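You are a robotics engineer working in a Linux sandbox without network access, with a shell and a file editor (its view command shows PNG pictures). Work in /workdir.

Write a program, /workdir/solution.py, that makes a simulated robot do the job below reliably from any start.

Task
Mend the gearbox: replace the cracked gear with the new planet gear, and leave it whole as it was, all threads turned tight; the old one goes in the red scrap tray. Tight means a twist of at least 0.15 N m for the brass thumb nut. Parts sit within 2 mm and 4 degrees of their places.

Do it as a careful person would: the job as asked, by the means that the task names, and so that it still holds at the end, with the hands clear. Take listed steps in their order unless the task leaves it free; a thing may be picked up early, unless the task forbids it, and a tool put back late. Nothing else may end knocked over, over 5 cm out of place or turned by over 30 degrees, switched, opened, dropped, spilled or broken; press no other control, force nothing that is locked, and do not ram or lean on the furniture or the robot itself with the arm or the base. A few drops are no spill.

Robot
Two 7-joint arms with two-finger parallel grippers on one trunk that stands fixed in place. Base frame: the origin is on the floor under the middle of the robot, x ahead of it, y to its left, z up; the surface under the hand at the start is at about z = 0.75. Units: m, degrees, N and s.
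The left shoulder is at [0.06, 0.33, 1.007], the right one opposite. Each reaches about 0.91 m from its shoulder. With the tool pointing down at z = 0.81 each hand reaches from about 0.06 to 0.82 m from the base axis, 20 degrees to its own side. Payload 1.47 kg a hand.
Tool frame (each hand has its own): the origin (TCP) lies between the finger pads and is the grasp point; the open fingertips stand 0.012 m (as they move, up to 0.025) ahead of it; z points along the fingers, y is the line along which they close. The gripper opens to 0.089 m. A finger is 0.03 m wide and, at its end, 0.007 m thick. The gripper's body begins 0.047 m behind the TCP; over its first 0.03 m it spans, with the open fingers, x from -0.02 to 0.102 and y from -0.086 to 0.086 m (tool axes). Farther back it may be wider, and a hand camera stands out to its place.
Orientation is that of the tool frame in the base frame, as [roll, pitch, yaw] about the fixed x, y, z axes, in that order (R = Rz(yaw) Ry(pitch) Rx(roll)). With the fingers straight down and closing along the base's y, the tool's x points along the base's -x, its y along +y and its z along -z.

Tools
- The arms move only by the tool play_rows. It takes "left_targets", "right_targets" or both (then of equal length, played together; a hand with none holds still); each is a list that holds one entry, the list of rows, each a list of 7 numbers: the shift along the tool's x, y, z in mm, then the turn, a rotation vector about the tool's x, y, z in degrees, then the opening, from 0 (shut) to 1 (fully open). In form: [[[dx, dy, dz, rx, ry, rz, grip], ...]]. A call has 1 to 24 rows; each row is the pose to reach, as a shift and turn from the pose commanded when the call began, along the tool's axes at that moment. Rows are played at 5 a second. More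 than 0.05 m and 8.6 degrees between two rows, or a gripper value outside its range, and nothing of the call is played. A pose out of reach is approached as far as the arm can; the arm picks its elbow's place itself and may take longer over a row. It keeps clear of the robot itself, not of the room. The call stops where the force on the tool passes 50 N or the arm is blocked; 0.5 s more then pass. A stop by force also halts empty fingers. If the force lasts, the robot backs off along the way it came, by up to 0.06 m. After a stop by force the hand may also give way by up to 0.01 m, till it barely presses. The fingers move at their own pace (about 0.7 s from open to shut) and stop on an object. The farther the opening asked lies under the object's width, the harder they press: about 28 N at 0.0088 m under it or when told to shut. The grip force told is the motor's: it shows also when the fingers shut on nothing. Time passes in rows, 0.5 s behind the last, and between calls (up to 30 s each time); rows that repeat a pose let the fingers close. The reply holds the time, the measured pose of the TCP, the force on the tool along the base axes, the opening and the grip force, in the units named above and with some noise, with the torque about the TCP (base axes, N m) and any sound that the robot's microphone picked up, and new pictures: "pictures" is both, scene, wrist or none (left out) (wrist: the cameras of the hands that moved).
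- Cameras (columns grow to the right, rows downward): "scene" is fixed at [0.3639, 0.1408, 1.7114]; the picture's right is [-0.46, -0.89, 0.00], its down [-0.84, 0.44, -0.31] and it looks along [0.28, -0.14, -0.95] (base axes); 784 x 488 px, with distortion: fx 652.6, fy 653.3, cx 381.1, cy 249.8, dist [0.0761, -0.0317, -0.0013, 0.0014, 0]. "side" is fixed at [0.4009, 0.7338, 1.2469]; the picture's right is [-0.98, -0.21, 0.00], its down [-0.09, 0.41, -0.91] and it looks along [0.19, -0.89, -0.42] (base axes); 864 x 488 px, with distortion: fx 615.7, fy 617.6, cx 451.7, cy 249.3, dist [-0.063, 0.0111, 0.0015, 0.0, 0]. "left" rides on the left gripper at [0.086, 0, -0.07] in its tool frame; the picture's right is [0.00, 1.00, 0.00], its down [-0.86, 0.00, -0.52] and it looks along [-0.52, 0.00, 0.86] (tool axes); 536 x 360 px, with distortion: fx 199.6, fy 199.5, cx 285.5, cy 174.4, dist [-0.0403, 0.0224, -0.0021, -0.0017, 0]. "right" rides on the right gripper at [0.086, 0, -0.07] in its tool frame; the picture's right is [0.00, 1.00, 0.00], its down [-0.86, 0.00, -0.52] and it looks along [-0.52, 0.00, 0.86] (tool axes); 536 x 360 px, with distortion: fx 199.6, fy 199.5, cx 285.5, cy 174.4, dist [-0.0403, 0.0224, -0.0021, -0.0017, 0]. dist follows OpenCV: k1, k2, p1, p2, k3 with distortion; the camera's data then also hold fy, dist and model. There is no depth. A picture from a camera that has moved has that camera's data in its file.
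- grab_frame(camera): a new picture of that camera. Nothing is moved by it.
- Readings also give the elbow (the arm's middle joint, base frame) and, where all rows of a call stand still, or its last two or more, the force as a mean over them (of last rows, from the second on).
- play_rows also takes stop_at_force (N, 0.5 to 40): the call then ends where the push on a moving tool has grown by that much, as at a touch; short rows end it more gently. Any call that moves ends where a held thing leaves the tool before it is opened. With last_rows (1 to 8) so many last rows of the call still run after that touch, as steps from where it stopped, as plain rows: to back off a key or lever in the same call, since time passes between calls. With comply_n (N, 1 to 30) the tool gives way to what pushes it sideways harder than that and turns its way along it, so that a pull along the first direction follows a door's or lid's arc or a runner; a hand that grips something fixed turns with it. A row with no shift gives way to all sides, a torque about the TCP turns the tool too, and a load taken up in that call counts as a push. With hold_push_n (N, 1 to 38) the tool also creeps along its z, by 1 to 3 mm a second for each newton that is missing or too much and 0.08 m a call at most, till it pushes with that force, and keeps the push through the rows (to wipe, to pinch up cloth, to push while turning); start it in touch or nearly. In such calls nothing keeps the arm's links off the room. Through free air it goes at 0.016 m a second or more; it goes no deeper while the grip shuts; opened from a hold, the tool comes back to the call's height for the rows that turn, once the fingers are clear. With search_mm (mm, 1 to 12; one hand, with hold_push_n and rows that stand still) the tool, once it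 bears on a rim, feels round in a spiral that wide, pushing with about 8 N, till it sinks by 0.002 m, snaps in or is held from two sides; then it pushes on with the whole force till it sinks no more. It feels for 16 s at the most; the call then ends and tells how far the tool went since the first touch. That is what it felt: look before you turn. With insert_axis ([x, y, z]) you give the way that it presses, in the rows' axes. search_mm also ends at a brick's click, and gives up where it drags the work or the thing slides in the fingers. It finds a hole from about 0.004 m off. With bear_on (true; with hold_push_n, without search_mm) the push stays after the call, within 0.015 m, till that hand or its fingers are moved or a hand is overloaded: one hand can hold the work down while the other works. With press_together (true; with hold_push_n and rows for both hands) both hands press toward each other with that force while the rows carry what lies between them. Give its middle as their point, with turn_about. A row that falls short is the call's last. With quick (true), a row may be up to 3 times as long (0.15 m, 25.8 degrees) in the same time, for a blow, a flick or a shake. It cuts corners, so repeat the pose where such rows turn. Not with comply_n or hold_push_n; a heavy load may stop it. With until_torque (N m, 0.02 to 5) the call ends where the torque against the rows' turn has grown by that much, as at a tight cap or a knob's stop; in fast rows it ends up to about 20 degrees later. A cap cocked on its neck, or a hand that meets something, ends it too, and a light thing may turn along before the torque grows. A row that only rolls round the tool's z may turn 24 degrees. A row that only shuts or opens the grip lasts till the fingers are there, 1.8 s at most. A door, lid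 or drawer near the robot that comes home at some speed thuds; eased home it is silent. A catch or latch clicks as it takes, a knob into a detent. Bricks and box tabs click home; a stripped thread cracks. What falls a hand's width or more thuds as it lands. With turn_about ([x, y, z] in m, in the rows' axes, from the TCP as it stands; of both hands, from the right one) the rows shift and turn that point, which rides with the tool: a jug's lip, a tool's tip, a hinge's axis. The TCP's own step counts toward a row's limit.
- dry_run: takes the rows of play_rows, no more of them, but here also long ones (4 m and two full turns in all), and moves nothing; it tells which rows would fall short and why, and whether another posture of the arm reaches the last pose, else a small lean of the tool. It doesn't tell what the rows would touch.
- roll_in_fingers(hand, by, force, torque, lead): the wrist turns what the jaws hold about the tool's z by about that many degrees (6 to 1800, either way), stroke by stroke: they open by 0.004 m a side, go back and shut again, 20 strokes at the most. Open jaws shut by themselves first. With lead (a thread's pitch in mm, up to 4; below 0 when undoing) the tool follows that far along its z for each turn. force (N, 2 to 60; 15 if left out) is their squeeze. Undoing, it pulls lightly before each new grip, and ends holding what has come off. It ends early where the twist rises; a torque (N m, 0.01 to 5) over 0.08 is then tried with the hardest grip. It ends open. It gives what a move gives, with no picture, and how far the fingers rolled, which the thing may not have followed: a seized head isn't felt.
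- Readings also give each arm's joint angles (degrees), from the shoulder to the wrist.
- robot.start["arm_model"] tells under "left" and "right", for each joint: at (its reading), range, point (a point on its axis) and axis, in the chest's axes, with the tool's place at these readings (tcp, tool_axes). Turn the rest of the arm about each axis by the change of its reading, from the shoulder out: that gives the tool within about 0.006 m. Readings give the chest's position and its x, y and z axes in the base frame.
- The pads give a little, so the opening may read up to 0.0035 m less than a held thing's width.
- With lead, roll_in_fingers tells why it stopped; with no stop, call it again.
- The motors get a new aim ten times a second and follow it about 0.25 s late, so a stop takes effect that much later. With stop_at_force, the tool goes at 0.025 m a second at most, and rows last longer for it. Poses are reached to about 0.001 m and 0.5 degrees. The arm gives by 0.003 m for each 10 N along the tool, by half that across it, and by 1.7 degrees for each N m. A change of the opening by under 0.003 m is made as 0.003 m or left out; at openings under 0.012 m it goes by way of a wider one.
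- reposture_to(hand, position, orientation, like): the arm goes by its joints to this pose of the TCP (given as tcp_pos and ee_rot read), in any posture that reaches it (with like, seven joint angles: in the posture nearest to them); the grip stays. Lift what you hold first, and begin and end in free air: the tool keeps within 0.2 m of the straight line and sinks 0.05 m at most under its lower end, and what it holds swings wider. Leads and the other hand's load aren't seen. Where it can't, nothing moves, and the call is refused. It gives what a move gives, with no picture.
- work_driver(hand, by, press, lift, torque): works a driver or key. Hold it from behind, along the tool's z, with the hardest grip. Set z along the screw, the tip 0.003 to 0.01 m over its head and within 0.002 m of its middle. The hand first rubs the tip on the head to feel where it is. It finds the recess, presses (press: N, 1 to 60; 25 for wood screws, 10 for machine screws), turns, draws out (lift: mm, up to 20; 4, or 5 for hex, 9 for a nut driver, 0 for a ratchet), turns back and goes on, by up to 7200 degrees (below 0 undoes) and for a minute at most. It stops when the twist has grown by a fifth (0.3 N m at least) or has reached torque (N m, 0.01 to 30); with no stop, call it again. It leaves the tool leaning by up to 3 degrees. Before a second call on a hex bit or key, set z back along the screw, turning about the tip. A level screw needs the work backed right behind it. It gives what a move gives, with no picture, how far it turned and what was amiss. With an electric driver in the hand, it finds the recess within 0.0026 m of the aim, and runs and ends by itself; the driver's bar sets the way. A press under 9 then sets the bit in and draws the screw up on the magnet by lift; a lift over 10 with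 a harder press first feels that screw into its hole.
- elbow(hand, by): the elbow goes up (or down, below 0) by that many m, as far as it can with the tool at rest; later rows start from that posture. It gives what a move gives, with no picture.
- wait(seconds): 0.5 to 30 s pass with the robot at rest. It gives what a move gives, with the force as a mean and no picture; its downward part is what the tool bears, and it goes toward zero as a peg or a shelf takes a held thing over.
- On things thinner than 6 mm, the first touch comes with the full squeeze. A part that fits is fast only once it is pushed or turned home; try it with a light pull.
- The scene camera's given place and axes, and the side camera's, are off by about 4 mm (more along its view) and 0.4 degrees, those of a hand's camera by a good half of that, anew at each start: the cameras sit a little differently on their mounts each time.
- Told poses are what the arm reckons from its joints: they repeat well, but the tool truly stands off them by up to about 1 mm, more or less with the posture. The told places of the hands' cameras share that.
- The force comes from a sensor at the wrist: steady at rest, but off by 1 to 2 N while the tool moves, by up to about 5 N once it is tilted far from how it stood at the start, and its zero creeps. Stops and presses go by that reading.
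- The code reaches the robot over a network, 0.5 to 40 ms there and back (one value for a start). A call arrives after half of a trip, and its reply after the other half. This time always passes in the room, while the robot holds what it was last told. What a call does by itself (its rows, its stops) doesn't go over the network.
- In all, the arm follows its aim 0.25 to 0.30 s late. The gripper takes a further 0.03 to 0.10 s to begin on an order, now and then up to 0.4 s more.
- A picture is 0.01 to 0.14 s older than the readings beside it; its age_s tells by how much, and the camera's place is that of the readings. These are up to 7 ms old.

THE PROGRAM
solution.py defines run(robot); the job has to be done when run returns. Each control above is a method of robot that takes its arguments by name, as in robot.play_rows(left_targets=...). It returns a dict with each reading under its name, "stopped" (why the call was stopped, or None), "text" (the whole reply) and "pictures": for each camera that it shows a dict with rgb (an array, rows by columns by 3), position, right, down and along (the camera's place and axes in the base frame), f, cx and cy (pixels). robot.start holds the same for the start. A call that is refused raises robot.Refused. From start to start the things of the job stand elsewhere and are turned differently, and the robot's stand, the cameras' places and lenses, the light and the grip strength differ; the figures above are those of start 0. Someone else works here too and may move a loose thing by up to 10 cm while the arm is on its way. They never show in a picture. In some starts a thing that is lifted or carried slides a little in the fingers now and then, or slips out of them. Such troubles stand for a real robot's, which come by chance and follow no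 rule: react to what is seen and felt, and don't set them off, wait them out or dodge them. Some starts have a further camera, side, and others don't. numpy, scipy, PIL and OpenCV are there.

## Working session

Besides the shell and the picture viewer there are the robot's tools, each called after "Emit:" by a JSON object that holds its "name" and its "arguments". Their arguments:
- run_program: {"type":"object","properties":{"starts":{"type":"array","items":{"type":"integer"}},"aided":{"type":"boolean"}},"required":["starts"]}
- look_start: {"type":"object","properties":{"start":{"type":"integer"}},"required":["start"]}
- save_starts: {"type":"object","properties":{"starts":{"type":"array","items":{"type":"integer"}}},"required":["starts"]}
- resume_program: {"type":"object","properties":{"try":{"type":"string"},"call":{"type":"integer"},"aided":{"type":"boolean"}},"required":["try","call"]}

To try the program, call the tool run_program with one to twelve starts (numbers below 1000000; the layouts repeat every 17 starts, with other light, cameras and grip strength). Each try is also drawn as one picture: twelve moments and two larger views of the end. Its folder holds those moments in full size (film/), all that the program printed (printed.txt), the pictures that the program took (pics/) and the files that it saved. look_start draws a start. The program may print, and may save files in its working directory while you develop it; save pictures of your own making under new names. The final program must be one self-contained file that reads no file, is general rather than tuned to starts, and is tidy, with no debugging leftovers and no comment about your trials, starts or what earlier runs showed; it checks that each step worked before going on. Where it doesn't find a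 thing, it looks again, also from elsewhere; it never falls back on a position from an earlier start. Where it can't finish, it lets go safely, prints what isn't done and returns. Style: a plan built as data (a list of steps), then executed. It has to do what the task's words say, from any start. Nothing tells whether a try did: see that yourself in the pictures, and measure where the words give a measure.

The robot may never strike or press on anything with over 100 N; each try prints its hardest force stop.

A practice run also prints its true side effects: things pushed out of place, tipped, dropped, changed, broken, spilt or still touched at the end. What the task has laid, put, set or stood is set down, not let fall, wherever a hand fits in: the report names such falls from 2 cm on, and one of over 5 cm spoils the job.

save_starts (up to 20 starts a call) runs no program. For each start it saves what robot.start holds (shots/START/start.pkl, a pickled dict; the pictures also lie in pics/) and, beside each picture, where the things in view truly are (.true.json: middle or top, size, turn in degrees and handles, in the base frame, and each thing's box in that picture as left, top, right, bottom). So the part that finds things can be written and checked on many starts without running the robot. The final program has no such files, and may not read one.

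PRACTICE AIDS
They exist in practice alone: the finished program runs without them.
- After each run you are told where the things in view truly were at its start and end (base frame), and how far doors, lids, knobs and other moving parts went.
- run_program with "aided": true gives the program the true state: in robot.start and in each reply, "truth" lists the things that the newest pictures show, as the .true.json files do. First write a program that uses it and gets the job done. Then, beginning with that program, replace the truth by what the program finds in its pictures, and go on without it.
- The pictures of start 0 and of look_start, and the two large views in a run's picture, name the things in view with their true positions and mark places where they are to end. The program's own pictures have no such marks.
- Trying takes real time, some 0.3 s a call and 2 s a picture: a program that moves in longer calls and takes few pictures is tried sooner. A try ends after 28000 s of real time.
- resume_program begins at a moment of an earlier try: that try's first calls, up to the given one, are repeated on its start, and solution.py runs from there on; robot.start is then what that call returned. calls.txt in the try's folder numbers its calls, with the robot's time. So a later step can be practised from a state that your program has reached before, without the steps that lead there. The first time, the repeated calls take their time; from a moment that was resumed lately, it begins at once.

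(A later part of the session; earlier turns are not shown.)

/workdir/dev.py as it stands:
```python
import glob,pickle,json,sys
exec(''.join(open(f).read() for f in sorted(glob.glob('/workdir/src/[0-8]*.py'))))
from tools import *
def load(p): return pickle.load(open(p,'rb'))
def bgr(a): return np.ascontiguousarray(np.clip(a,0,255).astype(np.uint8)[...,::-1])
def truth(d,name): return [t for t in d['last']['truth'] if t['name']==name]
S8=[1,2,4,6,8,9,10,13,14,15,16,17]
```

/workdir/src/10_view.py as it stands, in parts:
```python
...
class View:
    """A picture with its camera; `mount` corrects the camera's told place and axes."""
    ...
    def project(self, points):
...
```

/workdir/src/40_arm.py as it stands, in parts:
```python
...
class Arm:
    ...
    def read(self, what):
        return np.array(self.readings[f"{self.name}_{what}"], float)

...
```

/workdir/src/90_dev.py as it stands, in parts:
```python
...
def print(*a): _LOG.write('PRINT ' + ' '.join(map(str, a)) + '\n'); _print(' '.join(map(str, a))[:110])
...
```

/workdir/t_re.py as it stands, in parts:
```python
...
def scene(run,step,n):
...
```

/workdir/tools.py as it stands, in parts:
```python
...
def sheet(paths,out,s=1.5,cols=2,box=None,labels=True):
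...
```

```bash
cd /workdir; ./ev.py 018_start16; ./ev.py 018_start14; ./ev.py 018_start10;  ./ev.py 018_start12; ./ev.py 018_start15; ./ev.py 018_start7
```

```text
== runs/018_start16
 196[5] PRINT trying again: the second nut slipped out of the fingers
  fit (1.337,[485.7 140.6 751.4],axis[-0.03 0.04 1. ]) | true brass t [486, 141, 759] -82/0
 321[9] INJECTED drop of the cracked gear at [572.3 103.7 851.9] row 4
  fit (0.5396,[513.3 150.6 776.5],axis[ 0.19 0.37 -0.91]) | true cracked [515, 148, 772] -4/90
 387[9]  best_pinch(,cracked gear) = (72.41,left,[513.8 151.1 770.8],252.3,35,0.04971) [0.5s]
  fit (1.244,[411. 148.3 771.4],axis[-0.03 0.02 -1. ]) | true cracked [411, 148, 760] -166/180
 437[9]  best_pinch(,cracked gear) = (87.02,left,[412.6 146.1 762.8],306.2,35,0.05505) [0.2s]
  fit (1.228,[426.1 80.6 771.2],axis[ 9.36e-04 1.32e-02 -1.00e+00]) | true cracked [426, 80, 760] 2/180
 504[9]  best_pinch(,cracked gear) = (88.01,left,[425.9 77.8 762.6],265.9,35,0.055) [0.2s]
 514[9]  take_stray(,cracked gear,(88.01,left,[425.9 77.8 762.6],265.9,35,0.055)) !! Again('the fingers did not get hold of the cracked gear')
 515[9]  retrieve(,cracked gear) !! Again('the fingers did not get hold of the cracked gear')
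 516[9] PRINT trying again: the fingers did not get hold of the cracked gear
  fit (1.233,[401.9 171.3 771.3],axis[-0.02 -0.01 -1. ]) | true cracked [402, 171, 760] 5/180
 563[9]  best_pinch(,cracked gear) = (87.54,left,[404. 173.1 762.7],38.7,35,0.05508) [0.3s]
  fit (1.232,[427.1 87.1 771.3],axis[ 0.02 0.02 -1. ]) | true cracked [427, 87, 760] 109/180
 630[9]  best_pinch(,cracked gear) = (87.27,left,[425. 85.4 762.7],221,35,0.055) [0.3s]
  fit (1.244,[444.3 40. 771.2],axis[-0.02 -0. -1. ]) | true cracked [427, 87, 760] 109/180
 691[9]  best_pinch(,cracked gear) = (87.93,left,[447.1 40. 762.6],-1.102,35,0.05502) [0.3s]
  fit (1.239,[433.6 27.4 771.2],axis[ 0. 0.01 -1. ]) | true cracked [434, 27, 760] 114/180
 758[9]  best_pinch(,cracked gear) = (88.18,left,[434.7 24.8 762.6],292.7,35,0.05507) [0.3s]
  fit (1.237,[441.7 28.7 771.2],axis[ 0.01 0. -1. ]) | true cracked [442, 28, 760] -68/180
 826[9]  best_pinch(,cracked gear) = (91.64,left,[439.5 29.8 762.4],153.2,30,0.05508) [0.3s]
  fit (0.436,[423.2 57.2 770.7],axis[ 0.43 -0.89 0.18]) | true cracked [426, 49, 770] -155/90
 875[9]  best_pinch(,cracked gear) = (19.1,left,[424.4 54.7 766.8],115.8,20,0.055) [0.2s]
 902[9]  retrieve(,cracked gear) !! Halt('the cracked gear does not stay upright')
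 903[9] PRINT stopped: the cracked gear does not stay upright; not done: put the cracked gear in the tray, fit the new gear, put the cover back, screw on nut 
== runs/018_start14
 127[4] INJECTED drop of the first nut at [715. 80. 853.7] row 3
  fit (1.309,[749.1 189.5 767. ],axis[ 0. -0.06 -1. ]) | true brass t [749, 190, 759] 37/180
 171[4]  best_pinch(,first nut) = (138.1,left,[749.3 188.9 755.1],12,5,0.03834) [1.1s]
  fit (0.9162,[561.5 178.3 763. ],axis[ 0.84 0.55 -0.02]) | true brass t [569, 182, 763] -59/90
 219[4]  best_pinch(,first nut) = (25.8,left,[569.1 183.2 761.1],213.2,30,0.0378) [0.1s]
  fit (1.31,[575.1 179.3 751.8],axis[-0.04 0.06 1. ]) | true brass t [575, 180, 759] -21/0
 436[9] INJECTED drop of the cracked gear at [671.4 103.6 813.1] row 4
  fit (0.5353,[670.6 107. 802.2],axis[-0.09 -0.13 0.99]) | true cracked [671, 106, 811] 129/0
 552[10] INJECTED drop of the new gear at [642.1 213. 850.4] row 4
  fit (0.9432,[608. 187.4 771.8],axis[ 0.44 0.54 -0.71]) | true planet  [613, 192, 766] 76/134
 598[10]  best_pinch(,new gear) = (67.43,left,[614.6 195.5 763. ],231,25,0.05466) [0.7s]
  fit (1.134,[580.2 243.6 752.7],axis[-0.01 0.06 1. ]) | true planet  [581, 244, 762] 151/0
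 696[10] PRINT trying again: the new gear does not go down on its pin
 786[12] INJECTED drop of the first nut at [715.8 80.3 845.2] row 0
  fit (0.8866,[717.4 79.3 835.4],axis[-0.13 0.04 0.99]) | true brass t [716, 80, 842] -32/0
 940[14] PRINT trying again: the third nut slipped out of the fingers
  fit (1.132,[585.5 11.3 755. ],axis[ 0.5 -0.4 0.76]) | true brass t [590, 8, 762] -130/39
 966[14]  best_pinch(,third nut) = (22.35,left,[595.9 4.3 759.1],151.2,-15,0.03878) [0.5s]
  fit (1.309,[575.6 30.5 751.7],axis[-0.02 0.05 1. ]) | true brass t [576, 31, 759] -131/0
 1045[14] PRINT trying again: the fingers did not get hold of the third nut
 1051[14] PRINT trying again: the fingers did not get hold of the third nut
 1057[14] PRINT trying again: the fingers did not get hold of the third nut
 1063[14] PRINT trying again: the fingers did not get hold of the third nut
 1069[14] PRINT trying again: the fingers did not get hold of the third nut
 1075[14] PRINT trying again: the fingers did not get hold of the third nut
 1081[14] PRINT trying again: the fingers did not get hold of the third nut
 1086[14] PRINT stopped: the fingers did not get hold of the third nut; not done: screw on nut 3 and tighten it, look the work over, stand back
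== runs/018_start10
 257[6] INJECTED drop of the third nut at [571.9 7. 840.9] row 1
 275[7] INJECTED drop of the cover at [612.3 31.1 844.4] row 2
  fit (1.651,[562.6 109.5 791.8],axis[-0.21 0.66 0.72]) | true gearbox [562, 112, 794] -88/44
 320[7]  best_pinch(,cover) = (29.66,left,[516.5 91.5 794.4],107.9,-40,0.023) [6.3s]
  fit (2.077,[529.6 178.4 760.5],axis[ 0. -0.01 -1. ]) | true gearbox [529, 177, 756] -91/0
 390[9] INJECTED drop of the cracked gear at [572.8 54.7 813.6] row 2
  fit (0.563,[571.9 57.8 802.2],axis[-0.1 -0.07 0.99]) | true cracked [571, 56, 811] 129/0
 473[10] INJECTED drop of the new gear at [515. -51. 764.7] row 2
  fit (1.146,[526.4 -43.4 752.9],axis[-0.07 0.01 1. ]) | true planet  [525, -44, 762] 154/0
 550[11] INJECTED drop of the cover at [555.1 177.6 844.7] row 1
  fit (1.921,[548.9 143. 753.2],axis[ 0.01 -0.01 1. ]) | true gearbox [548, 142, 756] -93/0
 621[11] PRINT trying again: the cover does not go down on the studs
 815[14] INJECTED drop of the third nut at [437.2 -39.2 755.2] row 4
  fit (1.101,[507.7 8.5 768.8],axis[ 0.17 -0.01 -0.98]) | true brass t [509, 8, 759] -28/180
 859[14]  best_pinch(,third nut) = (142.9,left,[509.8 8.4 756.9],187.3,-10,0.03431) [1.0s]
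  fit (1.269,[445. -29.6 766.6],axis[-2.19e-03 2.55e-04 -1.00e+00]) | true brass t [509, 8, 759] -28/180
 915[14]  best_pinch(,third nut) = (115.9,left,[451. -36. 767.7],493.4,-60,0.03781) [0.2s]
  fit (1.14,[426.7 -0.2 766.7],axis[-0. -0.01 -1. ]) | true brass t [426, -1, 757] -110/180
 983[14]  best_pinch(,third nut) = (115.3,left,[430.8 7.3 767.8],242.1,-60,0.03785) [0.2s]
  fit (0.861,[442.3 -23.1 762.9],axis[-0.69 0.72 0.01]) | true brass t [436, -18, 762] -134/90
 1034[14]  best_pinch(,third nut) = (30.41,left,[438.5 -19.2 766. ],134,-55,0.0378) [0.1s]
  fit (1.316,[435.8 22. 751.5],axis[-0. 0. 1.]) | true brass t [435, 22, 757] -74/0
 1168[16] PRINT the gearbox is mended
== runs/018_start12
 257[6] INJECTED drop of the third nut at [621.2 4.2 841.5] row 6
  fit (1.328,[540.9 -37.1 751.6],axis[0.04 0.05 1. ]) | true brass t [541, -36, 759] -100/0
 323[9] INJECTED drop of the cracked gear at [622.4 53.6 813.7] row 0
  fit (0.5615,[621.5 56.1 806.7],axis[ 0.34 -0.45 0.82]) | true cracked [621, 56, 811] 130/0
 434[10]  take(,new gear,(31.76,left,[726.4 52. 752.3],24.41,5)) !! Again('the fingers did not get hold of the new gear')
 435[10] PRINT trying again: the fingers did not get hold of the new gear
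 651[14] INJECTED drop of the third nut at [542. -36. 854.6] row 6
  fit (1.249,[538.8 1.2 766.8],axis[-0.03 -0.04 -1. ]) | true brass t [541, -36, 759] -100/0
 687[14]  best_pinch(,third nut) = (113.9,left,[543.7 7.9 767.9],-126,-60,0.0378) [0.2s]
 698[14] PRINT trying again: the third nut slipped out of the fingers
  fit (1.243,[530.9 -18.5 766.8],axis[-0.02 -0.05 -1. ]) | true brass t [541, -36, 759] -100/0
 723[14]  best_pinch(,third nut) = (105,left,[537.6 -15.5 766.2],206.3,-60,0.03812) [0.2s]
  fit (0.812,[497.7 17.4 762.9],axis[-0.49 0.87 -0.01]) | true brass t [493, 25, 762] -150/90
 774[14]  best_pinch(,third nut) = (25.76,left,[493.2 25.3 761. ],299.6,30,0.0378) [0.1s]
  fit (1.296,[487.3 39.9 751.4],axis[-0.02 0.01 1. ]) | true brass t [486, 41, 757] 153/0
 907[16] PRINT the gearbox is mended
== runs/018_start15
 303[9] INJECTED drop of the cracked gear at [572.3 103.4 813.3] row 1
  fit (0.5797,[570.6 106.3 801.3],axis[-0.06 -0.07 1. ]) | true cracked [571, 106, 811] 131/0
 381[9]  take(,cracked gear,(0.04076,right,[422.6 128.2 752. ],14.61,0)) !! Again('the fingers did not get hold of the cracked gear')
 382[9] PRINT trying again: the fingers did not get hold of the cracked gear
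 462[10] INJECTED drop of the new gear at [572.6 101.7 850.1] row 0
  fit (0.6106,[570.7 106.3 800.1],axis[ 0.13 -0.07 0.99]) | true planet  [571, 106, 811] -108/0
 679[14] INJECTED drop of the third nut at [485.6 19.8 854.5] row 9
  fit (1.285,[516.9 27.9 766.9],axis[ 0.04 -0.08 -1. ]) | true brass t [517, 27, 759] -42/180
 723[14]  best_pinch(,third nut) = (104.8,left,[520.3 34.3 766.4],247.2,-60,0.03841) [0.2s]
  fit (0.9265,[434.5 17.4 762.4],axis[-0.75 0.67 0. ]) | true brass t [429, 23, 762] -134/90
 773[14]  best_pinch(,third nut) = (35.26,left,[429.8 20.5 765.3],488.3,-55,0.03919) [0.1s]
  fit (1.285,[424.9 69.9 751. ],axis[-3.06e-03 2.26e-04 1.00e+00]) | true brass t [424, 70, 757] -114/0
 912[16] PRINT the gearbox is mended
== runs/018_start7
 258[6] PRINT trying again: the third nut slipped out of the fingers
  fit (1.096,[580.4 -22.7 766.4],axis[ 0. 0. -1.]) | true planet  [621, 4, 811] -110/0
 280[6]  best_pinch(,third nut) = (155.3,left,[580.4 -22.7 756.4],220.8,-10,0.03133) [1.1s]
  fit (1.242,[483.5 -38.7 766.6],axis[ 0.01 -0.03 -1. ]) | true brass t [485, -39, 757] -98/180
 327[6]  best_pinch(,third nut) = (115.1,left,[487.8 -31.3 767.8],241.2,-60,0.03803) [0.2s]
  fit (1.296,[489.1 -6.5 767.4],axis[-0.01 -0.09 -1. ]) | true brass t [490, -7, 757] -136/0
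 377[6]  best_pinch(,third nut) = (104,left,[494.6 -2.1 766.8],223.7,-60,0.03835) [0.2s]
  fit (1.24,[467. 16. 766.9],axis[ 0.02 -0.02 -1. ]) | true brass t [468, 16, 757] 179/0
 445[6]  best_pinch(,third nut) = (106.6,left,[471.2 22.5 766.3],239.7,-60,0.03811) [0.2s]
 455[6]  take_stray(,third nut,(106.6,left,[471.2 22.5 766.3],239.7,-60,0.03811)) !! Again('the fingers did not get hold of the third nut')
 456[6]  retrieve(,third nut) !! Again('the fingers did not get hold of the third nut')
 457[6] PRINT trying again: the fingers did not get hold of the third nut
  fit (1.274,[477.9 108.5 751.5],axis[-0.01 -0.03 1. ]) | true brass t [478, 109, 757] 178/0
 544[9] INJECTED drop of the cracked gear at [622.1 53.4 852.5] row 3
  fit (0.7884,[430.5 108.5 772. ],axis[ 0.17 -0.65 -0.74]) | true cracked [433, 102, 764] 12/134
 590[9]  best_pinch(,cracked gear) = (54.52,left,[431. 106.7 767.1],105,35,0.04736) [0.3s]
  fit (1.181,[464. 27.2 751.4],axis[-0. -0. 1.]) | true cracked [465, 27, 760] 21/0
 705[10] INJECTED drop of the new gear at [735.2 -84.5 787.3] row 0
  fit (1.132,[ 729.2 -106.6 751.6],axis[ 0.01 -0. 1. ]) | true planet  [730, -106, 762] -167/0
 813[11] PRINT trying again: the cover slipped out of the fingers
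  fit (1.974,[593.1 187.4 751.9],axis[ 0.01 -0. 1. ]) | true gearbox [594, 187, 756] -78/0
 1087[16] PRINT the gearbox is mended
```

```bash
cd /workdir && sed -n '1022,1052p' runs/018_start14/log.txt | cut -c1-260; echo; sed -n '437,462p' runs/018_start16/log.txt | cut -c1-230
```

```text
    #712 t1283 play l n1 [1.6, -1.8, -3.5, -0.0, -0.0, 0.1, 0.4] -> [574.1, 31.5, 780.1] [180.0, 0.0, 70.1] F[1.9, 0.6, -1.1] T0.01 w36.0 j[34, 37, -5, 97, 4, 46, 98] 
    #713 t1284 play l n1 [0.0, 0.0, 0.0, 0.0, 0.0, 0.0, 0.0] -> [574.0, 31.7, 779.9] [180.0, 0.0, 70.1] F[2.1, 0.6, -0.9] T0.01 w23.1 j[34, 37, -5, 97, 4, 46, 98] 
  take(,third nut,(4.133,left,[574.7  31.4 752.4],250,0)) = None [0.0s]
    #714 t1285 play l n4 [0.0, -0.7, -99.4, -0.0, 0.0, -0.1, 0.0] -> [573.7, 32.1, 879.5] [180.0, 0.0, 70.1] F[2.1, 0.8, -0.8] T0.01 w22.8 j[35, 28, -6, 93, 3, 58, 98] 
    #715 t1286 play l n1 [0.0, 0.0, -0.0, 0.0, 0.0, -16.6, 0.0] -> [574.0, 32.5, 879.5] [180.0, 0.0, 86.6] F[2.0, 0.7, -1.0] T0.01 w22.8 j[37, 29, -9, 93, 5, 58, 114] 
    #716 t1288 play l n7 [27.5, 94.2, 0.0, -0.0, 0.0, -45.0, 0.0] -> [669.4, 54.2, 879.3] [179.9, 0.1, 131.6] F[2.8, 0.3, -1.0] T-0.01 w22.8 j[34, 46, -16, 66, 12, 70, 150] 
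    #717 t1288 grab  camera=left || taken
      truth sun gea [686, 80, 811] -90/0; planet  [716, 80, 811] 13/0; planet  [671, 106, 811] 149/0; planet  [671, 54, 811] -111/0; ring ge [685, 81, 811] -90/0; gearbox [686, 80, 826] -90/0; brass t [716, 80, 837] 22/0; brass t [671, 106, 837] -20/0; brass t
  measure(third nut,pic717,[670.   54.7 851.8],0.007) = ([666.2  58.1 851.8],0) [0.0s]
  measure_held(third nut,pic717,[670.   54.7 851.8],61.5) = ([666.2  58.1 851.8],0) [0.0s]
  present(,[670.2  54.1 835.4],311.7) = None [0.1s]
    #718 t1289 play l n1 [-5.2, 0.6, 13.8, -0.0, 0.0, -0.0, 0.0] -> [673.9, 49.8, 868.5] [179.9, 0.1, 131.5] F[1.1, 0.7, 2.7] T0.01 w22.8 j[34, 48, -16, 64, 13, 70, 150] 
    #719 t1290 play l n11 [-0.0, -0.0, 8.0, 0.0, -0.0, -0.0, 0.0] -> [674.0, 49.7, 868.5] [180.0, 0.0, 131.5] F[1.9, 0.3, 0.2] T0.01 w22.8 j[34, 48, -16, 63, 13, 70, 150] stop_at_force=2 || stopped in row 5 (left hand): the force on the tool changed by as much
    #720 t1291 play l n1 [0.0, 0.0, 1.0, 0.0, 0.0, 0.0, 0.0] -> [673.4, 49.9, 868.7] [179.9, 0.1, 131.5] F[2.8, 0.7, 0.9] T0.01 w22.8 j[34, 48, -16, 64, 13, 69, 150] 
    #721 t1295 play l n13 [0.0, 0.0, 0.7, 0.0, 0.0, 311.8, 0.0] -> [673.5, 50.1, 869.2] [-179.8, 0.3, 179.5] F[1.1, 1.1, 3.2] T0.02 w22.8 j[4, 52, 36, 64, -29, 72, -143] until_torque=0.1
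    #722 t1296 play l n1 [0.0, 0.0, -3.0, 0.0, 0.0, 0.0, 0.0] -> [673.2, 50.3, 869.2] [-179.8, 0.3, 179.6] F[1.8, 0.6, -1.0] T0.01 w22.8 j[4, 52, 36, 64, -29, 72, -143] 
    #723 t1296 play l n1 [0.0, 0.0, 3.0, 0.0, 0.0, 0.0, 0.0] -> [673.9, 49.8, 869.0] [-179.7, 0.4, 179.7] F[0.9, 1.0, 2.7] T0.01 w22.8 j[4, 52, 36, 64, -29, 72, -142] 
  on_thread(left) = True [0.0s]
    #724 t1297 play l n1 [0.0, 0.0, 0.0, 0.0, 0.0, 0.0, 0.4] -> [673.5, 49.9, 866.8] [-179.7, 0.1, 179.7] F[2.3, 0.4, -0.6] T0.01 w35.7 j[4, 53, 36, 63, -29, 72, -143] 
    #725 t1300 play l n13 [0.0, 0.0, -0.0, 0.0, 0.0, -312.0, 0.4] -> [673.3, 49.7, 866.0] [-180.0, 0.3, 131.9] F[1.6, 0.4, -0.6] T0.01 w35.7 j[34, 48, -17, 64, 13, 69, 150] 
    #726 t1301 play l n1 [5.8, 0.1, 3.6, -0.0, 0.0, -0.0, 0.4] -> [669.2, 54.6, 863.7] [179.9, 0.3, 131.5] F[2.0, 0.3, -0.3] T0.01 w35.7 j[35, 47, -17, 68, 13, 67, 149] 
    #727 t1302 play l n1 [0.0, 0.0, 0.0, 0.0, 0.0, 0.0, 0.0] -> [669.4, 54.7, 863.4] [179.9, 0.3, 131.5] F[2.2, 0.3, -0.3] T0.01 w0.0 j[35, 47, -17, 67, 13, 67, 149] 
    #728 t1304 play l n1 [0.0, 0.0, 0.0, 0.0, 0.0, 0.0, 0.4] -> [669.4, 54.7, 863.4] [179.9, 0.3, 131.5] F[2.3, 0.3, -0.4] T0.01 w36.0 j[35, 47, -17, 67, 13, 67, 149] 
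PRINT trying again: the fingers did not get hold of the third nut
    #729 t1305 play l n1 [1.0, -0.2, -27.2, 0.0, -0.3, 0.2, 0.4] -> [669.2, 55.4, 890.4] [179.9, 0.3, 131.5] F[2.6, 0.6, -1.0] T0.01 w36.0 j[34, 45, -17, 65, 13, 71, 150] stop_at_force=15
    #730 t1306 play l n1 [-1.0, 0.2, 0.0, -0.0, 0.3, -0.2, 0.4] -> [669.3, 54.4, 890.5] [179.9, 0.3, 131.5] F[2.2, 0.3, -0.8] T0.01 w36.0 j[34, 46, -17, 65, 13, 71, 150] 
    #731 t1307 play l n3 [0.0, -0.0, 27.2, -0.0, 0.0, 0.0, 0.4] -> [669.1, 54.6, 862.6] [180.0, 0.3, 131.5] F[2.0, 0.7, -0.2] T0.01 w36.0 j[35, 47, -17, 68, 13, 67, 149] stop_at_force=6
    #732 t1308 play l n1 [0.0, 0.0, 0.0, 0.0, 0.0, 0.0, 0.0] -> [669.1, 54.6, 862.7] [180.0, 0.3, 131.5] F[1.9, 0.7, -0.3] T0.01 w0.0 j[35, 47, -17, 68, 13, 67, 149] 
    #733 t1310 play l n1 [0.0, 0.0, 0.0, 0.0, 0.0, 0.0, 0.4] -> [669.3, 54.8, 863.7] [180.0, 0.3, 131.5] F[1.9, 0.6, -0.2] T0.01 w36.0 j[35, 47, -17, 67, 13, 67, 149] 
PRINT trying again: the fingers did not get hold of the third nut
    #734 t1311 play l n1 [1.1, -0.2, -27.2, 0.0, -0.3, 0.2, 0.4] -> [669.2, 55.5, 890.3] [179.9, 0.3, 131.5] F[2.0, 0.5, -0.7] T0.01 w36.0 j[34, 46, -17, 65, 13, 71, 150] stop_at_force=15

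  best_pinch(,cracked gear) = (87.02,left,[412.6 146.1 762.8],306.2,35,0.05505) [0.2s]
    #303 t536 play l n1 [-0.1, 0.0, -10.0, 0.1, 0.0, -0.1, 0.6] -> [410.7, 190.3, 909.9] [179.8, 0.0, 93.8] F[-0.2, 0.0, -0.6] T0.0 w54.7 j[-52, -39, 67, 139, 40, 65, 84] 
    #304 t538 play l n5 [-24.7, -13.5, -0.0, 0.0, 0.0, -32.4, 0.6] -> [398.8, 164.8, 909.8] [179.9, -0.2, 126.4] F[-0.2, 0.1, -0.4] T-0.01 w54.7 j[-54, -47, 70, 137, 47, 71, 115] 
    #305 t540 play l n5 [14.3, 0.0, 4.5, 0.0, -35.0, 0.0, 0.6] -> [390.1, 176.4, 906.1] [-179.9, 35.1, 126.2] F[-1.6, -1.7, -0.3] T0.19 w54.7 j[-34, -48, 50, 162, 82, 57, 86] 
    #306 t544 play l n10 [51.4, -0.0, 73.3, -0.0, 0.0, -0.0, 0.6] -> [390.4, 176.5, 816.7] [-179.9, 35.0, 126.2] F[-1.3, -1.0, 0.1] T0.15 w54.7 j[-40, -23, 65, 161, 102, 35, 63] stop_at_force=6
    #307 t546 play l n4 [0.0, 0.0, 32.0, -0.0, 0.0, 0.0, 0.6] -> [401.3, 161.1, 790.6] [-179.9, 35.0, 126.2] F[-1.6, -1.0, -0.2] T0.16 w54.7 j[-62, -7, 88, 156, 111, 23, 49] stop_at_force=4
    #308 t548 play l n9 [0.0, -0.0, 8.0, -0.0, 0.0, 0.0, 0.6] -> [404.2, 158.2, 784.1] [-179.9, 35.0, 126.2] F[-1.3, -1.2, -0.1] T0.16 w54.7 j[-71, -12, 98, 155, 112, 28, 50] stop_at_force=3
    #309 t550 play l n1 [0.0, 0.0, 0.0, 0.0, 0.0, 0.0, 0.0] -> [404.0, 157.4, 783.1] [-180.0, 35.0, 126.1] F[-1.6, -1.1, -0.2] T0.16 w39.6 j[-71, -13, 98, 155, 113, 28, 50] 
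    #310 t552 play l n9 [-0.1, -0.3, -39.8, 0.0, -0.0, -0.0, 0.0] -> [389.7, 175.5, 816.3] [180.0, 35.0, 126.0] F[-1.5, -1.0, 0.1] T0.14 w39.6 j[-40, -22, 65, 161, 102, 34, 62] stop_at_force=12
  take_stray(,cracked gear,(87.02,left,[412.6 146.1 762.8],306.2,35,0.05505)) = None [0.0s]
  free_spot(,cracked gear,[462.7 113.  752.1],) = [415.8 110.5 752.1] [0.1s]
    #311 t553 play l n3 [-39.7, -0.8, -56.9, 0.1, 0.0, 0.2, 0.0] -> [389.5, 175.4, 886.3] [-180.0, 35.0, 126.1] F[-1.2, -1.2, -0.2] T0.14 w39.6 j[-30, -40, 50, 163, 84, 48, 83] 
    #312 t555 play l n5 [-14.9, -0.2, 3.6, -0.0, 35.0, -0.1, 0.0] -> [398.3, 164.7, 891.2] [-179.8, -0.1, 126.2] F[-0.1, -0.1, -0.4] T0.0 w39.6 j[-50, -39, 71, 140, 42, 63, 119] 
    #313 t557 play l n7 [0.0, 0.0, -0.0, 0.0, 0.0, 156.2, 0.0] -> [397.9, 163.6, 891.3] [-180.0, -0.1, -30.2] F[-0.3, 0.4, -0.6] T0.0 w39.6 j[-22, -17, 47, 142, 16, 51, -17] 
    #314 t559 play l n6 [43.9, 38.7, 1.2, 0.0, -0.0, 44.9, 0.0] -> [416.7, 108.0, 889.3] [179.9, 0.0, -75.3] F[-0.1, 0.3, -0.6] T0.0 w39.6 j[-16, -5, 48, 134, 5, 49, -47] 
    #315 t561 play l n9 [-21.7, 0.0, 12.4, 0.0, 60.0, -0.0, 0.0] -> [411.0, 129.4, 877.3] [179.4, -60.2, -74.7] F[-2.1, -2.2, -0.8] T0.34 w39.6 j[-6, -7, 13, 155, 92, 55, -143] 
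    #316 t564 play l n8 [-60.7, -0.0, 35.0, -0.0, 0.0, -0.0, 0.0] -> [410.3, 129.1, 807.8] [179.5, -60.1, -74.8] F[-2.0, -2.0, -0.6] T0.32 w39.6 j[-6, 8, 13, 152, 99, 53, -158] stop_at_force=6
    #317 t568 play l n17 [-14.0, 0.5, 8.1, 0.1, 0.0, -0.0, 0.0] -> [409.8, 129.1, 791.1] [179.5, -60.1, -74.3] F[-2.1, -1.9, -0.5] T0.33 w39.6 j[-6, 12, 13, 152, 102, 53, -162] stop_at_force=2.5
    #318 t571 play l n17 [-14.6, -0.5, 8.4, -0.1, -0.0, 0.0, 0.0] -> [410.9, 129.0, 780.7] [179.6, -60.1, -74.4] F[-2.0, -1.7, 0.0] T0.35 w39.6 j[-6, 15, 13, 151, 102, 53, -164] stop_at_force=2.5 || stopped in row 13 (left hand): 
    #319 t572 play l n1 [0.0, 0.0, 0.0, 0.0, 0.0, 0.0, 0.6] -> [411.0, 129.0, 780.7] [179.6, -60.1, -74.8] F[-2.0, -1.9, -0.5] T0.33 w49.7 j[-6, 15, 13, 151, 102, 53, -164] 
    #320 t574 play l n4 [84.0, 0.4, -48.2, 0.1, -0.0, 0.2, 0.6] -> [409.7, 128.5, 877.2] [-179.6, -60.0, -75.4] F[-1.8, -2.1, -0.5] T0.3 w49.7 j[-5, -8, 13, 156, 92, 54, -143] 
  set_down(,left,[415.8 110.5 752.1]) = None [0.1s]
    #321 t575 play l n4 [92.8, 1.0, -53.2, -0.5, -0.1, 0.3, 0.6] -> [408.5, 128.9, 984.7] [-179.8, -60.0, -75.7] F[-2.1, -1.9, -0.7] T0.32 w49.7 j[-6, -26, 11, 154, 79, 61, -120] 
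    #322 t578 play l n9 [21.5, 1.3, 11.8, -0.2, -60.0, 0.3, 0.6] -> [413.1, 108.9, 997.2] [-179.9, 0.2, -75.8] F[-0.1, 0.3, -0.3] T0.01 w49.7 j[-20, -17, 47, 123, 13, 69, -55] 
    #323 t579 play l n4 [0.0, 0.0, -0.0, 0.0, 0.0, 91.2, 0.6] -> [412.8, 107.7, 997.4] [-179.9, 0.1, -167.4] F[0.1, 0.2, -0.2] T0.0 w49.7 j[-7, -14, 36, 124, 9, 68, -143] 
    #324 t581 play l n8 [-8.1, 184.9, -144.7, 0.0, 0.0, -14.9, 0.6] -> [378.9, 289.8, 1141.9] [-179.7, 0.3, -152.5] F[0.0, 0.2, -0.3] T0.01 w49.7 j[-14, -30, 15, 115, 7, 94, -154] 
```

```bash
cd /workdir && cat > t.py <<'E'
import re,glob,numpy as np
def arr(s): return np.array(s.split(),float)
out={'nut':[],'gear':[],'cover':[]}; T=[];P=[]
for f in sorted(glob.glob('runs/01[4-8]_start*/log.txt')):
    L=open(f).read().split('\n')
    for i,l in enumerate(L):
        m=re.match(r'  measure_held\((.*?),pic\d+,\[(.*?)\],(\S+)\) = \(\[(.*?)\],(\S+?)[,)]',l)
        if m:
            k=m.group(1).split()[-1]; d=arr(m.group(4))-arr(m.group(2))
            p=next(x for x in L[i:] if x.startswith('  present')); yaw=float(re.search(r'\],(\S+)\) ',p).group(1)); u=np.radians(yaw)
            a,b=d[0]*np.cos(u)+d[1]*np.sin(u),-d[0]*np.sin(u)+d[1]*np.cos(u)
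            e=None
            if k=='nut':
                seat=arr(re.search(r'\[(.*?)\]',p).group(1)); 
                g=next(x for x in L[i::-1] if '->' in x); z0=eval(re.search(r'-> (\[.*?\])',g).group(1))[2]
                t=next(x for x in L[i:] if 'stop_at_force=2' in x); z1=eval(re.search(r'-> (\[.*?\])',t).group(1))[2]
                e=arr(m.group(4))[2]+z1-z0-seat[2]
            out[k].append((a,b,e,f[5:16],i))
        if l.startswith('  on_thread'):
            rows=[x for x in L[i-4:i] if '->' in x]; j=max(n for n,x in enumerate(rows) if '[0.0, 0.0, -3.0' in x)
            z=[eval(re.search(r'-> (\[.*?\])',x).group(1))[2] for x in rows[j-1:j+1]]; F=[eval(re.search(r'F(\[.*?\])',x).group(1))[2] for x in rows[j-1:j+1]]
            P.append(('True' in l,z[1]-z[0],*F,f[5:16],i))
for k,v in out.items():
    a=np.array([x[:2] for x in v]); print(k,len(v),'along',np.percentile(a[:,0],[0,5,25,50,75,95,100]).round(1),'across',np.percentile(a[:,1],[0,5,50,95,100]).round(1))
    print('  big',[(round(x[0],1),round(x[1],1),x[2] and round(x[2],1),x[3],x[4]) for x in v if np.hypot(*x[:2])>1.8])
print('touch',np.percentile([x[2] for x in out['nut']],[0,5,25,50,75,95,100]).round(1))
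for t in (True,False):
    a=np.array([p[1:4] for p in P if p[0]==t]); print(t,len(a)); print(np.percentile(a,[0,1,5,50,95,99,100],axis=0).round(1).T)
print([p for p in P if p[0] and p[3]>-2.5])
E
python3 t.py
```

```text
nut 67 along [-5.1 -1.6 -0.2  0.1  0.5  1.1  1.1] across [-1.6 -0.9 -0.1  0.8  1.2]
  big [(np.float64(-0.9), np.float64(-1.6), np.float64(0.3), '014_start16', 433), (np.float64(-2.3), np.float64(-0.1), np.float64(3.1), '016_start12', 867), (np.float64(-2.3), np.float64(-0.1), np.float64(2.7), '018_start10', 678), (np.float64(-1.6), np.float64(-0.9), np.float64(2.5), '018_start10', 750), (np.float64(-5.1), np.float64(-0.6), np.float64(5.6), '018_start14', 1030)]
gear 26 along [-1.9 -1.8 -0.9 -0.7 -0.3  0.1  0.3] across [-0.6 -0.5 -0.   0.8  1. ]
  big [(np.float64(-1.9), np.float64(-0.2), None, '014_start10', 336), (np.float64(-1.9), np.float64(-0.3), None, '017_start9/', 544)]
cover 24 along [-0.6 -0.5 -0.3  0.2  0.3  0.8  0.9] across [-1.  -0.8  0.3  1.   1.1]
  big []
touch [-86.1  -0.6  -0.2  -0.    0.2   2.4   5.6]
True 819
[[-0.1  0.   0.   0.   0.1  0.1  1.3]
 [-3.4 -2.2 -0.7  0.1  2.4  3.   3.5]
 [-8.7 -7.3 -6.6 -5.1 -2.6 -1.6 -0.6]]
False 126
[[ 1.6  1.6  1.8  3.   3.3  3.5  3.7]
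 [-0.6 -0.6 -0.4  0.   0.7  1.3  2.4]
 [-1.2 -1.2 -0.9 -0.5  0.   0.2  0.3]]
[(True, 0.0, 2.4, -2.2, '014_start10', 83), (True, 0.0, 2.0, -2.0, '014_start10', 107), (True, 0.0, 0.4, -2.2, '014_start14', 173), (True, 0.0, 2.6, -1.3, '014_start14', 500), (True, 0.0, 2.8, -2.1, '014_start3/', 494), (True, 0.0, 3.3, -2.4, '014_start3/', 558), (True, 0.0, 0.8, -2.0, '014_start4/', 207), (True, 0.0, 3.0, -1.3, '014_start4/', 459), (True, 1.3000000000000682, 2.4, -0.7, '014_start5/', 189), (True, 0.0, 2.6, -2.0, '014_start6/', 402), (True, 0.0, 3.0, -1.9, '014_start6/', 466), (True, 0.0, 2.9, -2.3, '015_start1/', 99), (True, 0.0, 2.2, -1.6, '016_start12', 875), (True, 1.1999999999999318, 0.3, -1.1, '016_start13', 124), (True, 0.0, 0.0, -2.4, '016_start4/', 108), (True, 0.0, 0.4, -2.4, '016_start4/', 223), (True, 0.0, 2.6, -2.2, '017_start10', 115), (True, 1.3000000000000682, 1.6, -0.6, '017_start10', 123), (True, 0.0, 2.4, -2.3, '017_start15', 230), (True, 0.0, 2.0, -2.2, '017_start2/', 675), (True, 0.0, 2.4, -1.3, '017_start4/', 788), (True, 0.0, 3.2, -2.3, '018_start10', 115), (True, 0.0, 3.5, -1.8, '018_start12', 599), (True, 0.0, 1.8, -2.1, '018_start13', 497), (True, 0.0, 3.2, -1.0, '018_start14', 1038), (True, 0.0, 2.8, -2.1, '018_start6/', 661), (True, 0.0, 1.0, -2.0, '018_start7/', 91), (True, 0.0, 1.9, -1.4, '018_start7/', 892), (True, 0.10000000000002274, 1.4, -2.4, '018_start7/', 1024)]
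```

```bash
cd /workdir && grep -n "truth\|fit_pose\|survey" runs/018_start7/log.txt | awk -F: '$1>300 && $1<490' | sed -E 's/sun gea.*cover[^;]*;//; s/planet[^;]*;//g; s/(sun gea|ring ge|gearbox|red scr|cracked)[^;]*;?//g' | cut -c1-220; cat t_re.py
```

```text
307:      truth       brass t [685, 149, 759] -98/0; brass t [536, 90, 759] -81/0; brass t [485, -39, 757] -98/180;  
311:      truth       brass t [685, 149, 759] -98/0; brass t [536, 90, 759] -81/0; brass t [485, -39, 757] -98/180;  
315:      truth       brass t [685, 149, 759] -98/0; brass t [536, 90, 759] -81/0; brass t [485, -39, 757] -98/180;  
320:      truth       brass t [685, 149, 759] -98/0; brass t [536, 90, 759] -81/0; brass t [485, -39, 757] -98/180;  
321:  survey(,[473.1 -24.7 769. ]) = (pic226,pic229,pic232,pic236) [0.2s]
322:  fit_pose(,third nut,(pic226,pic229,pic232,pic236),[483.1 -38.7 760.3]) = (1.224,[483.7 -39.  766.4],axis[ 9.16e-03 -8.75e-04 -1.00e+00]) [1.9s]
323:  fit_pose(,third nut,(pic226,pic229,pic232,pic236),[499.1 -38.7 768.3]) = (1.141,[484.2 -38.6 766.1],axis[-3.44e-04 -6.50e-05 -1.00e+00]) [2.1s]
324:  fit_pose(,third nut,(pic226,pic229,pic232,pic236),[ 499.1 -182.7  760.3]) = (-0.1279,[ 505.8 -218.6  769.6],axis[ 0.68  0.42 -0.59]) [2.2s]
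325:  fit_pose(,third nut,(pic226,pic229,pic232,pic236),[ 499.1 -158.7  768.3]) = (-0.007036,[ 488.4 -211.2  769.7],axis[ 0.47  0.61 -0.63]) [2.2s]
326:  fit_pose(,third nut,(pic226,pic229,pic232,pic236),[483.8 -39.  758.9]) = (1.242,[483.5 -38.7 766.6],axis[ 0.01 -0.03 -1.  ]) [2.2s]
357:      truth       brass t [685, 149, 759] -98/0; brass t [536, 90, 759] -81/0; brass t [490, -7, 757] -136/0;  
361:      truth       brass t [685, 149, 759] -98/0; brass t [536, 90, 759] -81/0; brass t [490, -7, 757] -136/0;  
365:      truth       brass t [685, 149, 759] -98/0; brass t [536, 90, 759] -81/0; brass t [490, -7, 757] -136/0;  
370:      truth       brass t [685, 149, 759] -98/0; brass t [536, 90, 759] -81/0; brass t [490, -7, 757] -136/0;  
371:  survey(,[489.1   2.5 769.9]) = (pic262,pic265,pic268,pic272) [0.2s]
372:  fit_pose(,third nut,(pic262,pic265,pic268,pic272),[491.1  -7.5 760.3]) = (1.295,[489.7  -6.6 767.6],axis[-0.04 -0.08 -1.  ]) [2.0s]
373:  fit_pose(,third nut,(pic262,pic265,pic268,pic272),[475.1  -3.5 768.3]) = (1.233,[489.1  -6.4 767.3],axis[-7.42e-04 -8.46e-02 -9.96e-01]) [1.9s]
374:  fit_pose(,third nut,(pic262,pic265,pic268,pic272),[495.1   8.5 768.3]) = (1.192,[489.7  -5.8 767.4],axis[-0.02 -0.1  -0.99]) [1.8s]
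375:  fit_pose(,third nut,(pic262,pic265,pic268,pic272),[491.1 -23.5 768.3]) = (1.229,[488.6  -5.9 767.6],axis[ 0.03 -0.12 -0.99]) [1.8s]
376:  fit_pose(,third nut,(pic262,pic265,pic268,pic272),[489.3  -7.2 760.1]) = (1.296,[489.1  -6.5 767.4],axis[-0.01 -0.09 -1.  ]) [2.0s]
407:      truth       brass t [685, 149, 759] -98/0; brass t [536, 90, 759] -81/0; brass t [468, 16, 757] 179/0;  
411:      truth       brass t [685, 149, 759] -98/0; brass t [536, 90, 759] -81/0; brass t [468, 16, 757] 179/0;  
415:      truth       brass t [685, 149, 759] -98/0; brass t [536, 90, 759] -81/0; brass t [468, 16, 757] 179/0;  
420:      truth       brass t [685, 149, 759] -98/0; brass t [536, 90, 759] -81/0; brass t [468, 16, 757] 179/0;  
421:  survey(,[479.5  -6.9 765.7]) = (pic298,pic301,pic304,pic308) [0.2s]
422:  fit_pose(,third nut,(pic298,pic301,pic304,pic308),[465.5  15.1 760.3]) = (1.204,[467.3  16.6 767.2],axis[-0.03 -0.07 -1.  ]) [2.2s]
423:  fit_pose(,third nut,(pic298,pic301,pic304,pic308),[481.5  15.1 768.3]) = (1.161,[467.7  15.8 767. ],axis[-0.05 -0.   -1.  ]) [2.2s]
424:  fit_pose(,third nut,(pic298,pic301,pic304,pic308),[ 501.5 -160.9  768.3]) = (-0.1416,[ 497.4 -185.   769.3],axis[ 0.4   0.71 -0.58]) [2.2s]
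425:  fit_pose(,third nut,(pic298,pic301,pic304,pic308),[469.5  31.1 768.3]) = (1.145,[467.5  15.5 766.8],axis[-0.03  0.03 -1.  ]) [2.2s]
428:      truth       brass t [685, 149, 759] -98/0; brass t [536, 90, 759] -81/0; brass t [468, 16, 757] 179/0;  
432:      truth       brass t [685, 149, 759] -98/0; brass t [536, 90, 759] -81/0; brass t [468, 16, 757] 179/0;  
437:      truth       brass t [685, 149, 759] -98/0; brass t [536, 90, 759] -81/0; brass t [468, 16, 757] 179/0;  
442:      truth       brass t [685, 149, 759] -98/0; brass t [536, 90, 759] -81/0; brass t [468, 16, 757] 179/0;  
443:  survey(,[467.1  16.1 759.7]) = (pic310,pic313,pic317,pic321) [0.2s]
444:  fit_pose(,third nut,(pic298,pic301,pic304,pic308,pic310,pic313),[467.1  16.1 759.7]) = (1.24,[467.   16.  766.9],axis[ 0.02 -0.02 -1.  ]) [3.3s]
466:      truth       brass t [685, 149, 759] -98/0; brass t [536, 90, 759] -81/0; brass t [478, 109, 757] 178/0;  
470:      truth       brass t [685, 149, 759] -98/0; brass t [536, 90, 759] -81/0; brass t [478, 109, 757] 178/0;  
474:      truth       brass t [685, 149, 759] -98/0; brass t [536, 90, 759] -81/0; brass t [478, 109, 757] 178/0;  
479:      truth       brass t [685, 149, 759] -98/0; brass t [536, 90, 759] -81/0; brass t [478, 109, 757] 178/0;  
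480:  survey(,[467.   16.  766.9]) = (pic338,pic341,pic344,pic348) [0.2s]
481:  fit_pose(,third nut,(pic338,pic341,pic344,pic348),[477.  106.  760.3]) = (1.243,[477.8 108.2 751.4],axis[-0.  0.  1.]) [2.0s]
482:  fit_pose(,third nut,(pic338,pic341,pic344,pic348),[ 501.  -134.   760.3]) = (0.01835,[ 486.2 -177.3  764.3],axis[ 0.97 -0.2  -0.11]) [1.9s]
483:  fit_pose(,third nut,(pic338,pic341,pic344,pic348),[493.  110.  768.3]) = (1.228,[477.7 108.2 751.5],axis[-0.01 -0.03  1.  ]) [1.8s]
484:  fit_pose(,third nut,(pic338,pic341,pic344,pic348),[ 497.  -114.   768.3]) = (-0.1243,[ 488.4 -143.5  761.2],axis[0.97 0.02 0.24]) [1.7s]
487:      truth       brass t [685, 149, 759] -98/0; brass t [536, 90, 759] -81/0; brass t [478, 109, 757] 178/0;  
"""t_re.py RUN STEP part pics..: refit a stray from a run's pictures, with the state at that step's start"""
from dev import *
import re,os
def scene(run,step,n):
    class R: start=pic(run,n)[1]
    shop=Workshop(R); objs=[shop,*shop.arms,*shop.parts]; T={'part':list(shop.parts),'arm':list(shop.arms)}
    def dec(v):
        if isinstance(v,dict): return T[v['@'][0]][v['@'][1]] if '@' in v else {dec(a):dec(b) for a,b in v['D']}
        return [dec(x) for x in v] if isinstance(v,list) else v
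    for o,d in zip(objs,state(run,step)): vars(o).update({k:dec(v) for k,v in d.items() if k!='paint'})
    t=np.arange(-160,161)*0.002; shop.grid=shop.centre+np.stack([*np.meshgrid(t,t),np.zeros((321,321))],-1); shop.main.leans=(-60,35)
    if shop.clutter.dtype!=bool:
        m=np.zeros((321,321),np.uint8); ij=((shop.clutter-shop.grid[0,0])/.002).round().astype(int).clip(0,320); m[ij[:,1],ij[:,0]]=1; shop.clutter=cv2.dilate(m,np.ones((5,5)))>0
    return shop
def first_survey(run,step,k=0):
    L=open(f'runs/{run}/log.txt').read(); L=L[L.index(f'STEP {step} '):]
    m=re.findall(r'survey\(,\[(.*?)\]\) = \((.*?)\)',L)[k]
    return np.array(m[0].split(),float)/1000,[int(x[3:]) for x in m[1].split(',')]
def draw(views,part,g,label,ims,h=48):
    for v in views:
        u,w=v.project(g).round().astype(int); u=np.clip(u,-40,570); w=np.clip(w,-40,390)
        im=cv2.copyMakeBorder(bgr(v.rgb),150,150,150,150,0)[w+150-h:w+150+h,u+150-h:u+150+h]; im=cv2.resize(im,(240,240),interpolation=cv2.INTER_CUBIC)
        for p in (v.project(part.points(.005))-[u-h-.5,w-h-.5])*120/h: cv2.circle(im,tuple(p.astype(int)),0,(255,0,255),-1)
        cv2.putText(im,label,(4,16),0,0.5,(0,255,255),1); ims.append(im)
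if __name__=='__main__':
    ims=[]
    for a in sys.argv[1:]:
        run,step,pi,*k=a.split(':'); near,ns=first_survey(run,int(step),int(k[0]) if k else 0); shop=scene(run,int(step),ns[0]); part=shop.parts[int(pi)]; part.fitted=False
        views=[View(pic(run,n)[0],shop.main.mount) for n in ns]
        fits=[fit_pose(shop,part,views,g) for g in likely_places(shop,part,views,near)]
        print(a,[(round(f[0],2),np.round(f[1]*1000).astype(int).tolist(),int(np.degrees(np.arccos(f[2].apply(UP)[2])))) for f in fits])
        sc,pl,ro=max(fits,key=lambda f:f[0]); part.lay(pl,ro); draw(views,part,pl+ro.apply(UP*part.height/2),f'{run[4:]} {sc:.2f}',ims,48 if part.radius<.03 else 100)
    sheet(ims,'v/a.png',s=1,cols=8)
```

```bash
cd /workdir && cat > t.py <<'E'
from t_re import *
ims=[]
shop=scene('018_start7',6,226)
for ns,g in [((226,229,232,236),(485,-39,757)),((262,265,268,272),(490,-7,757)),((298,301,304,308),(468,16,757)),((338,341,344,348),(478,109,757))]:
    for n in ns:
        v=View(pic('018_start7',n)[0],shop.main.mount); u,w=v.project(np.array(g)/1000).round().astype(int); h=28
        im=cv2.copyMakeBorder(bgr(v.rgb),150,150,150,150,0)[w+150-h:w+150+h,u+150-h:u+150+h]; ims.append(cv2.resize(im,(240,240),interpolation=cv2.INTER_CUBIC))
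sheet(ims,'v/a.png',s=1,cols=4)
E
python3 t.py
```

```text
(no output)
```

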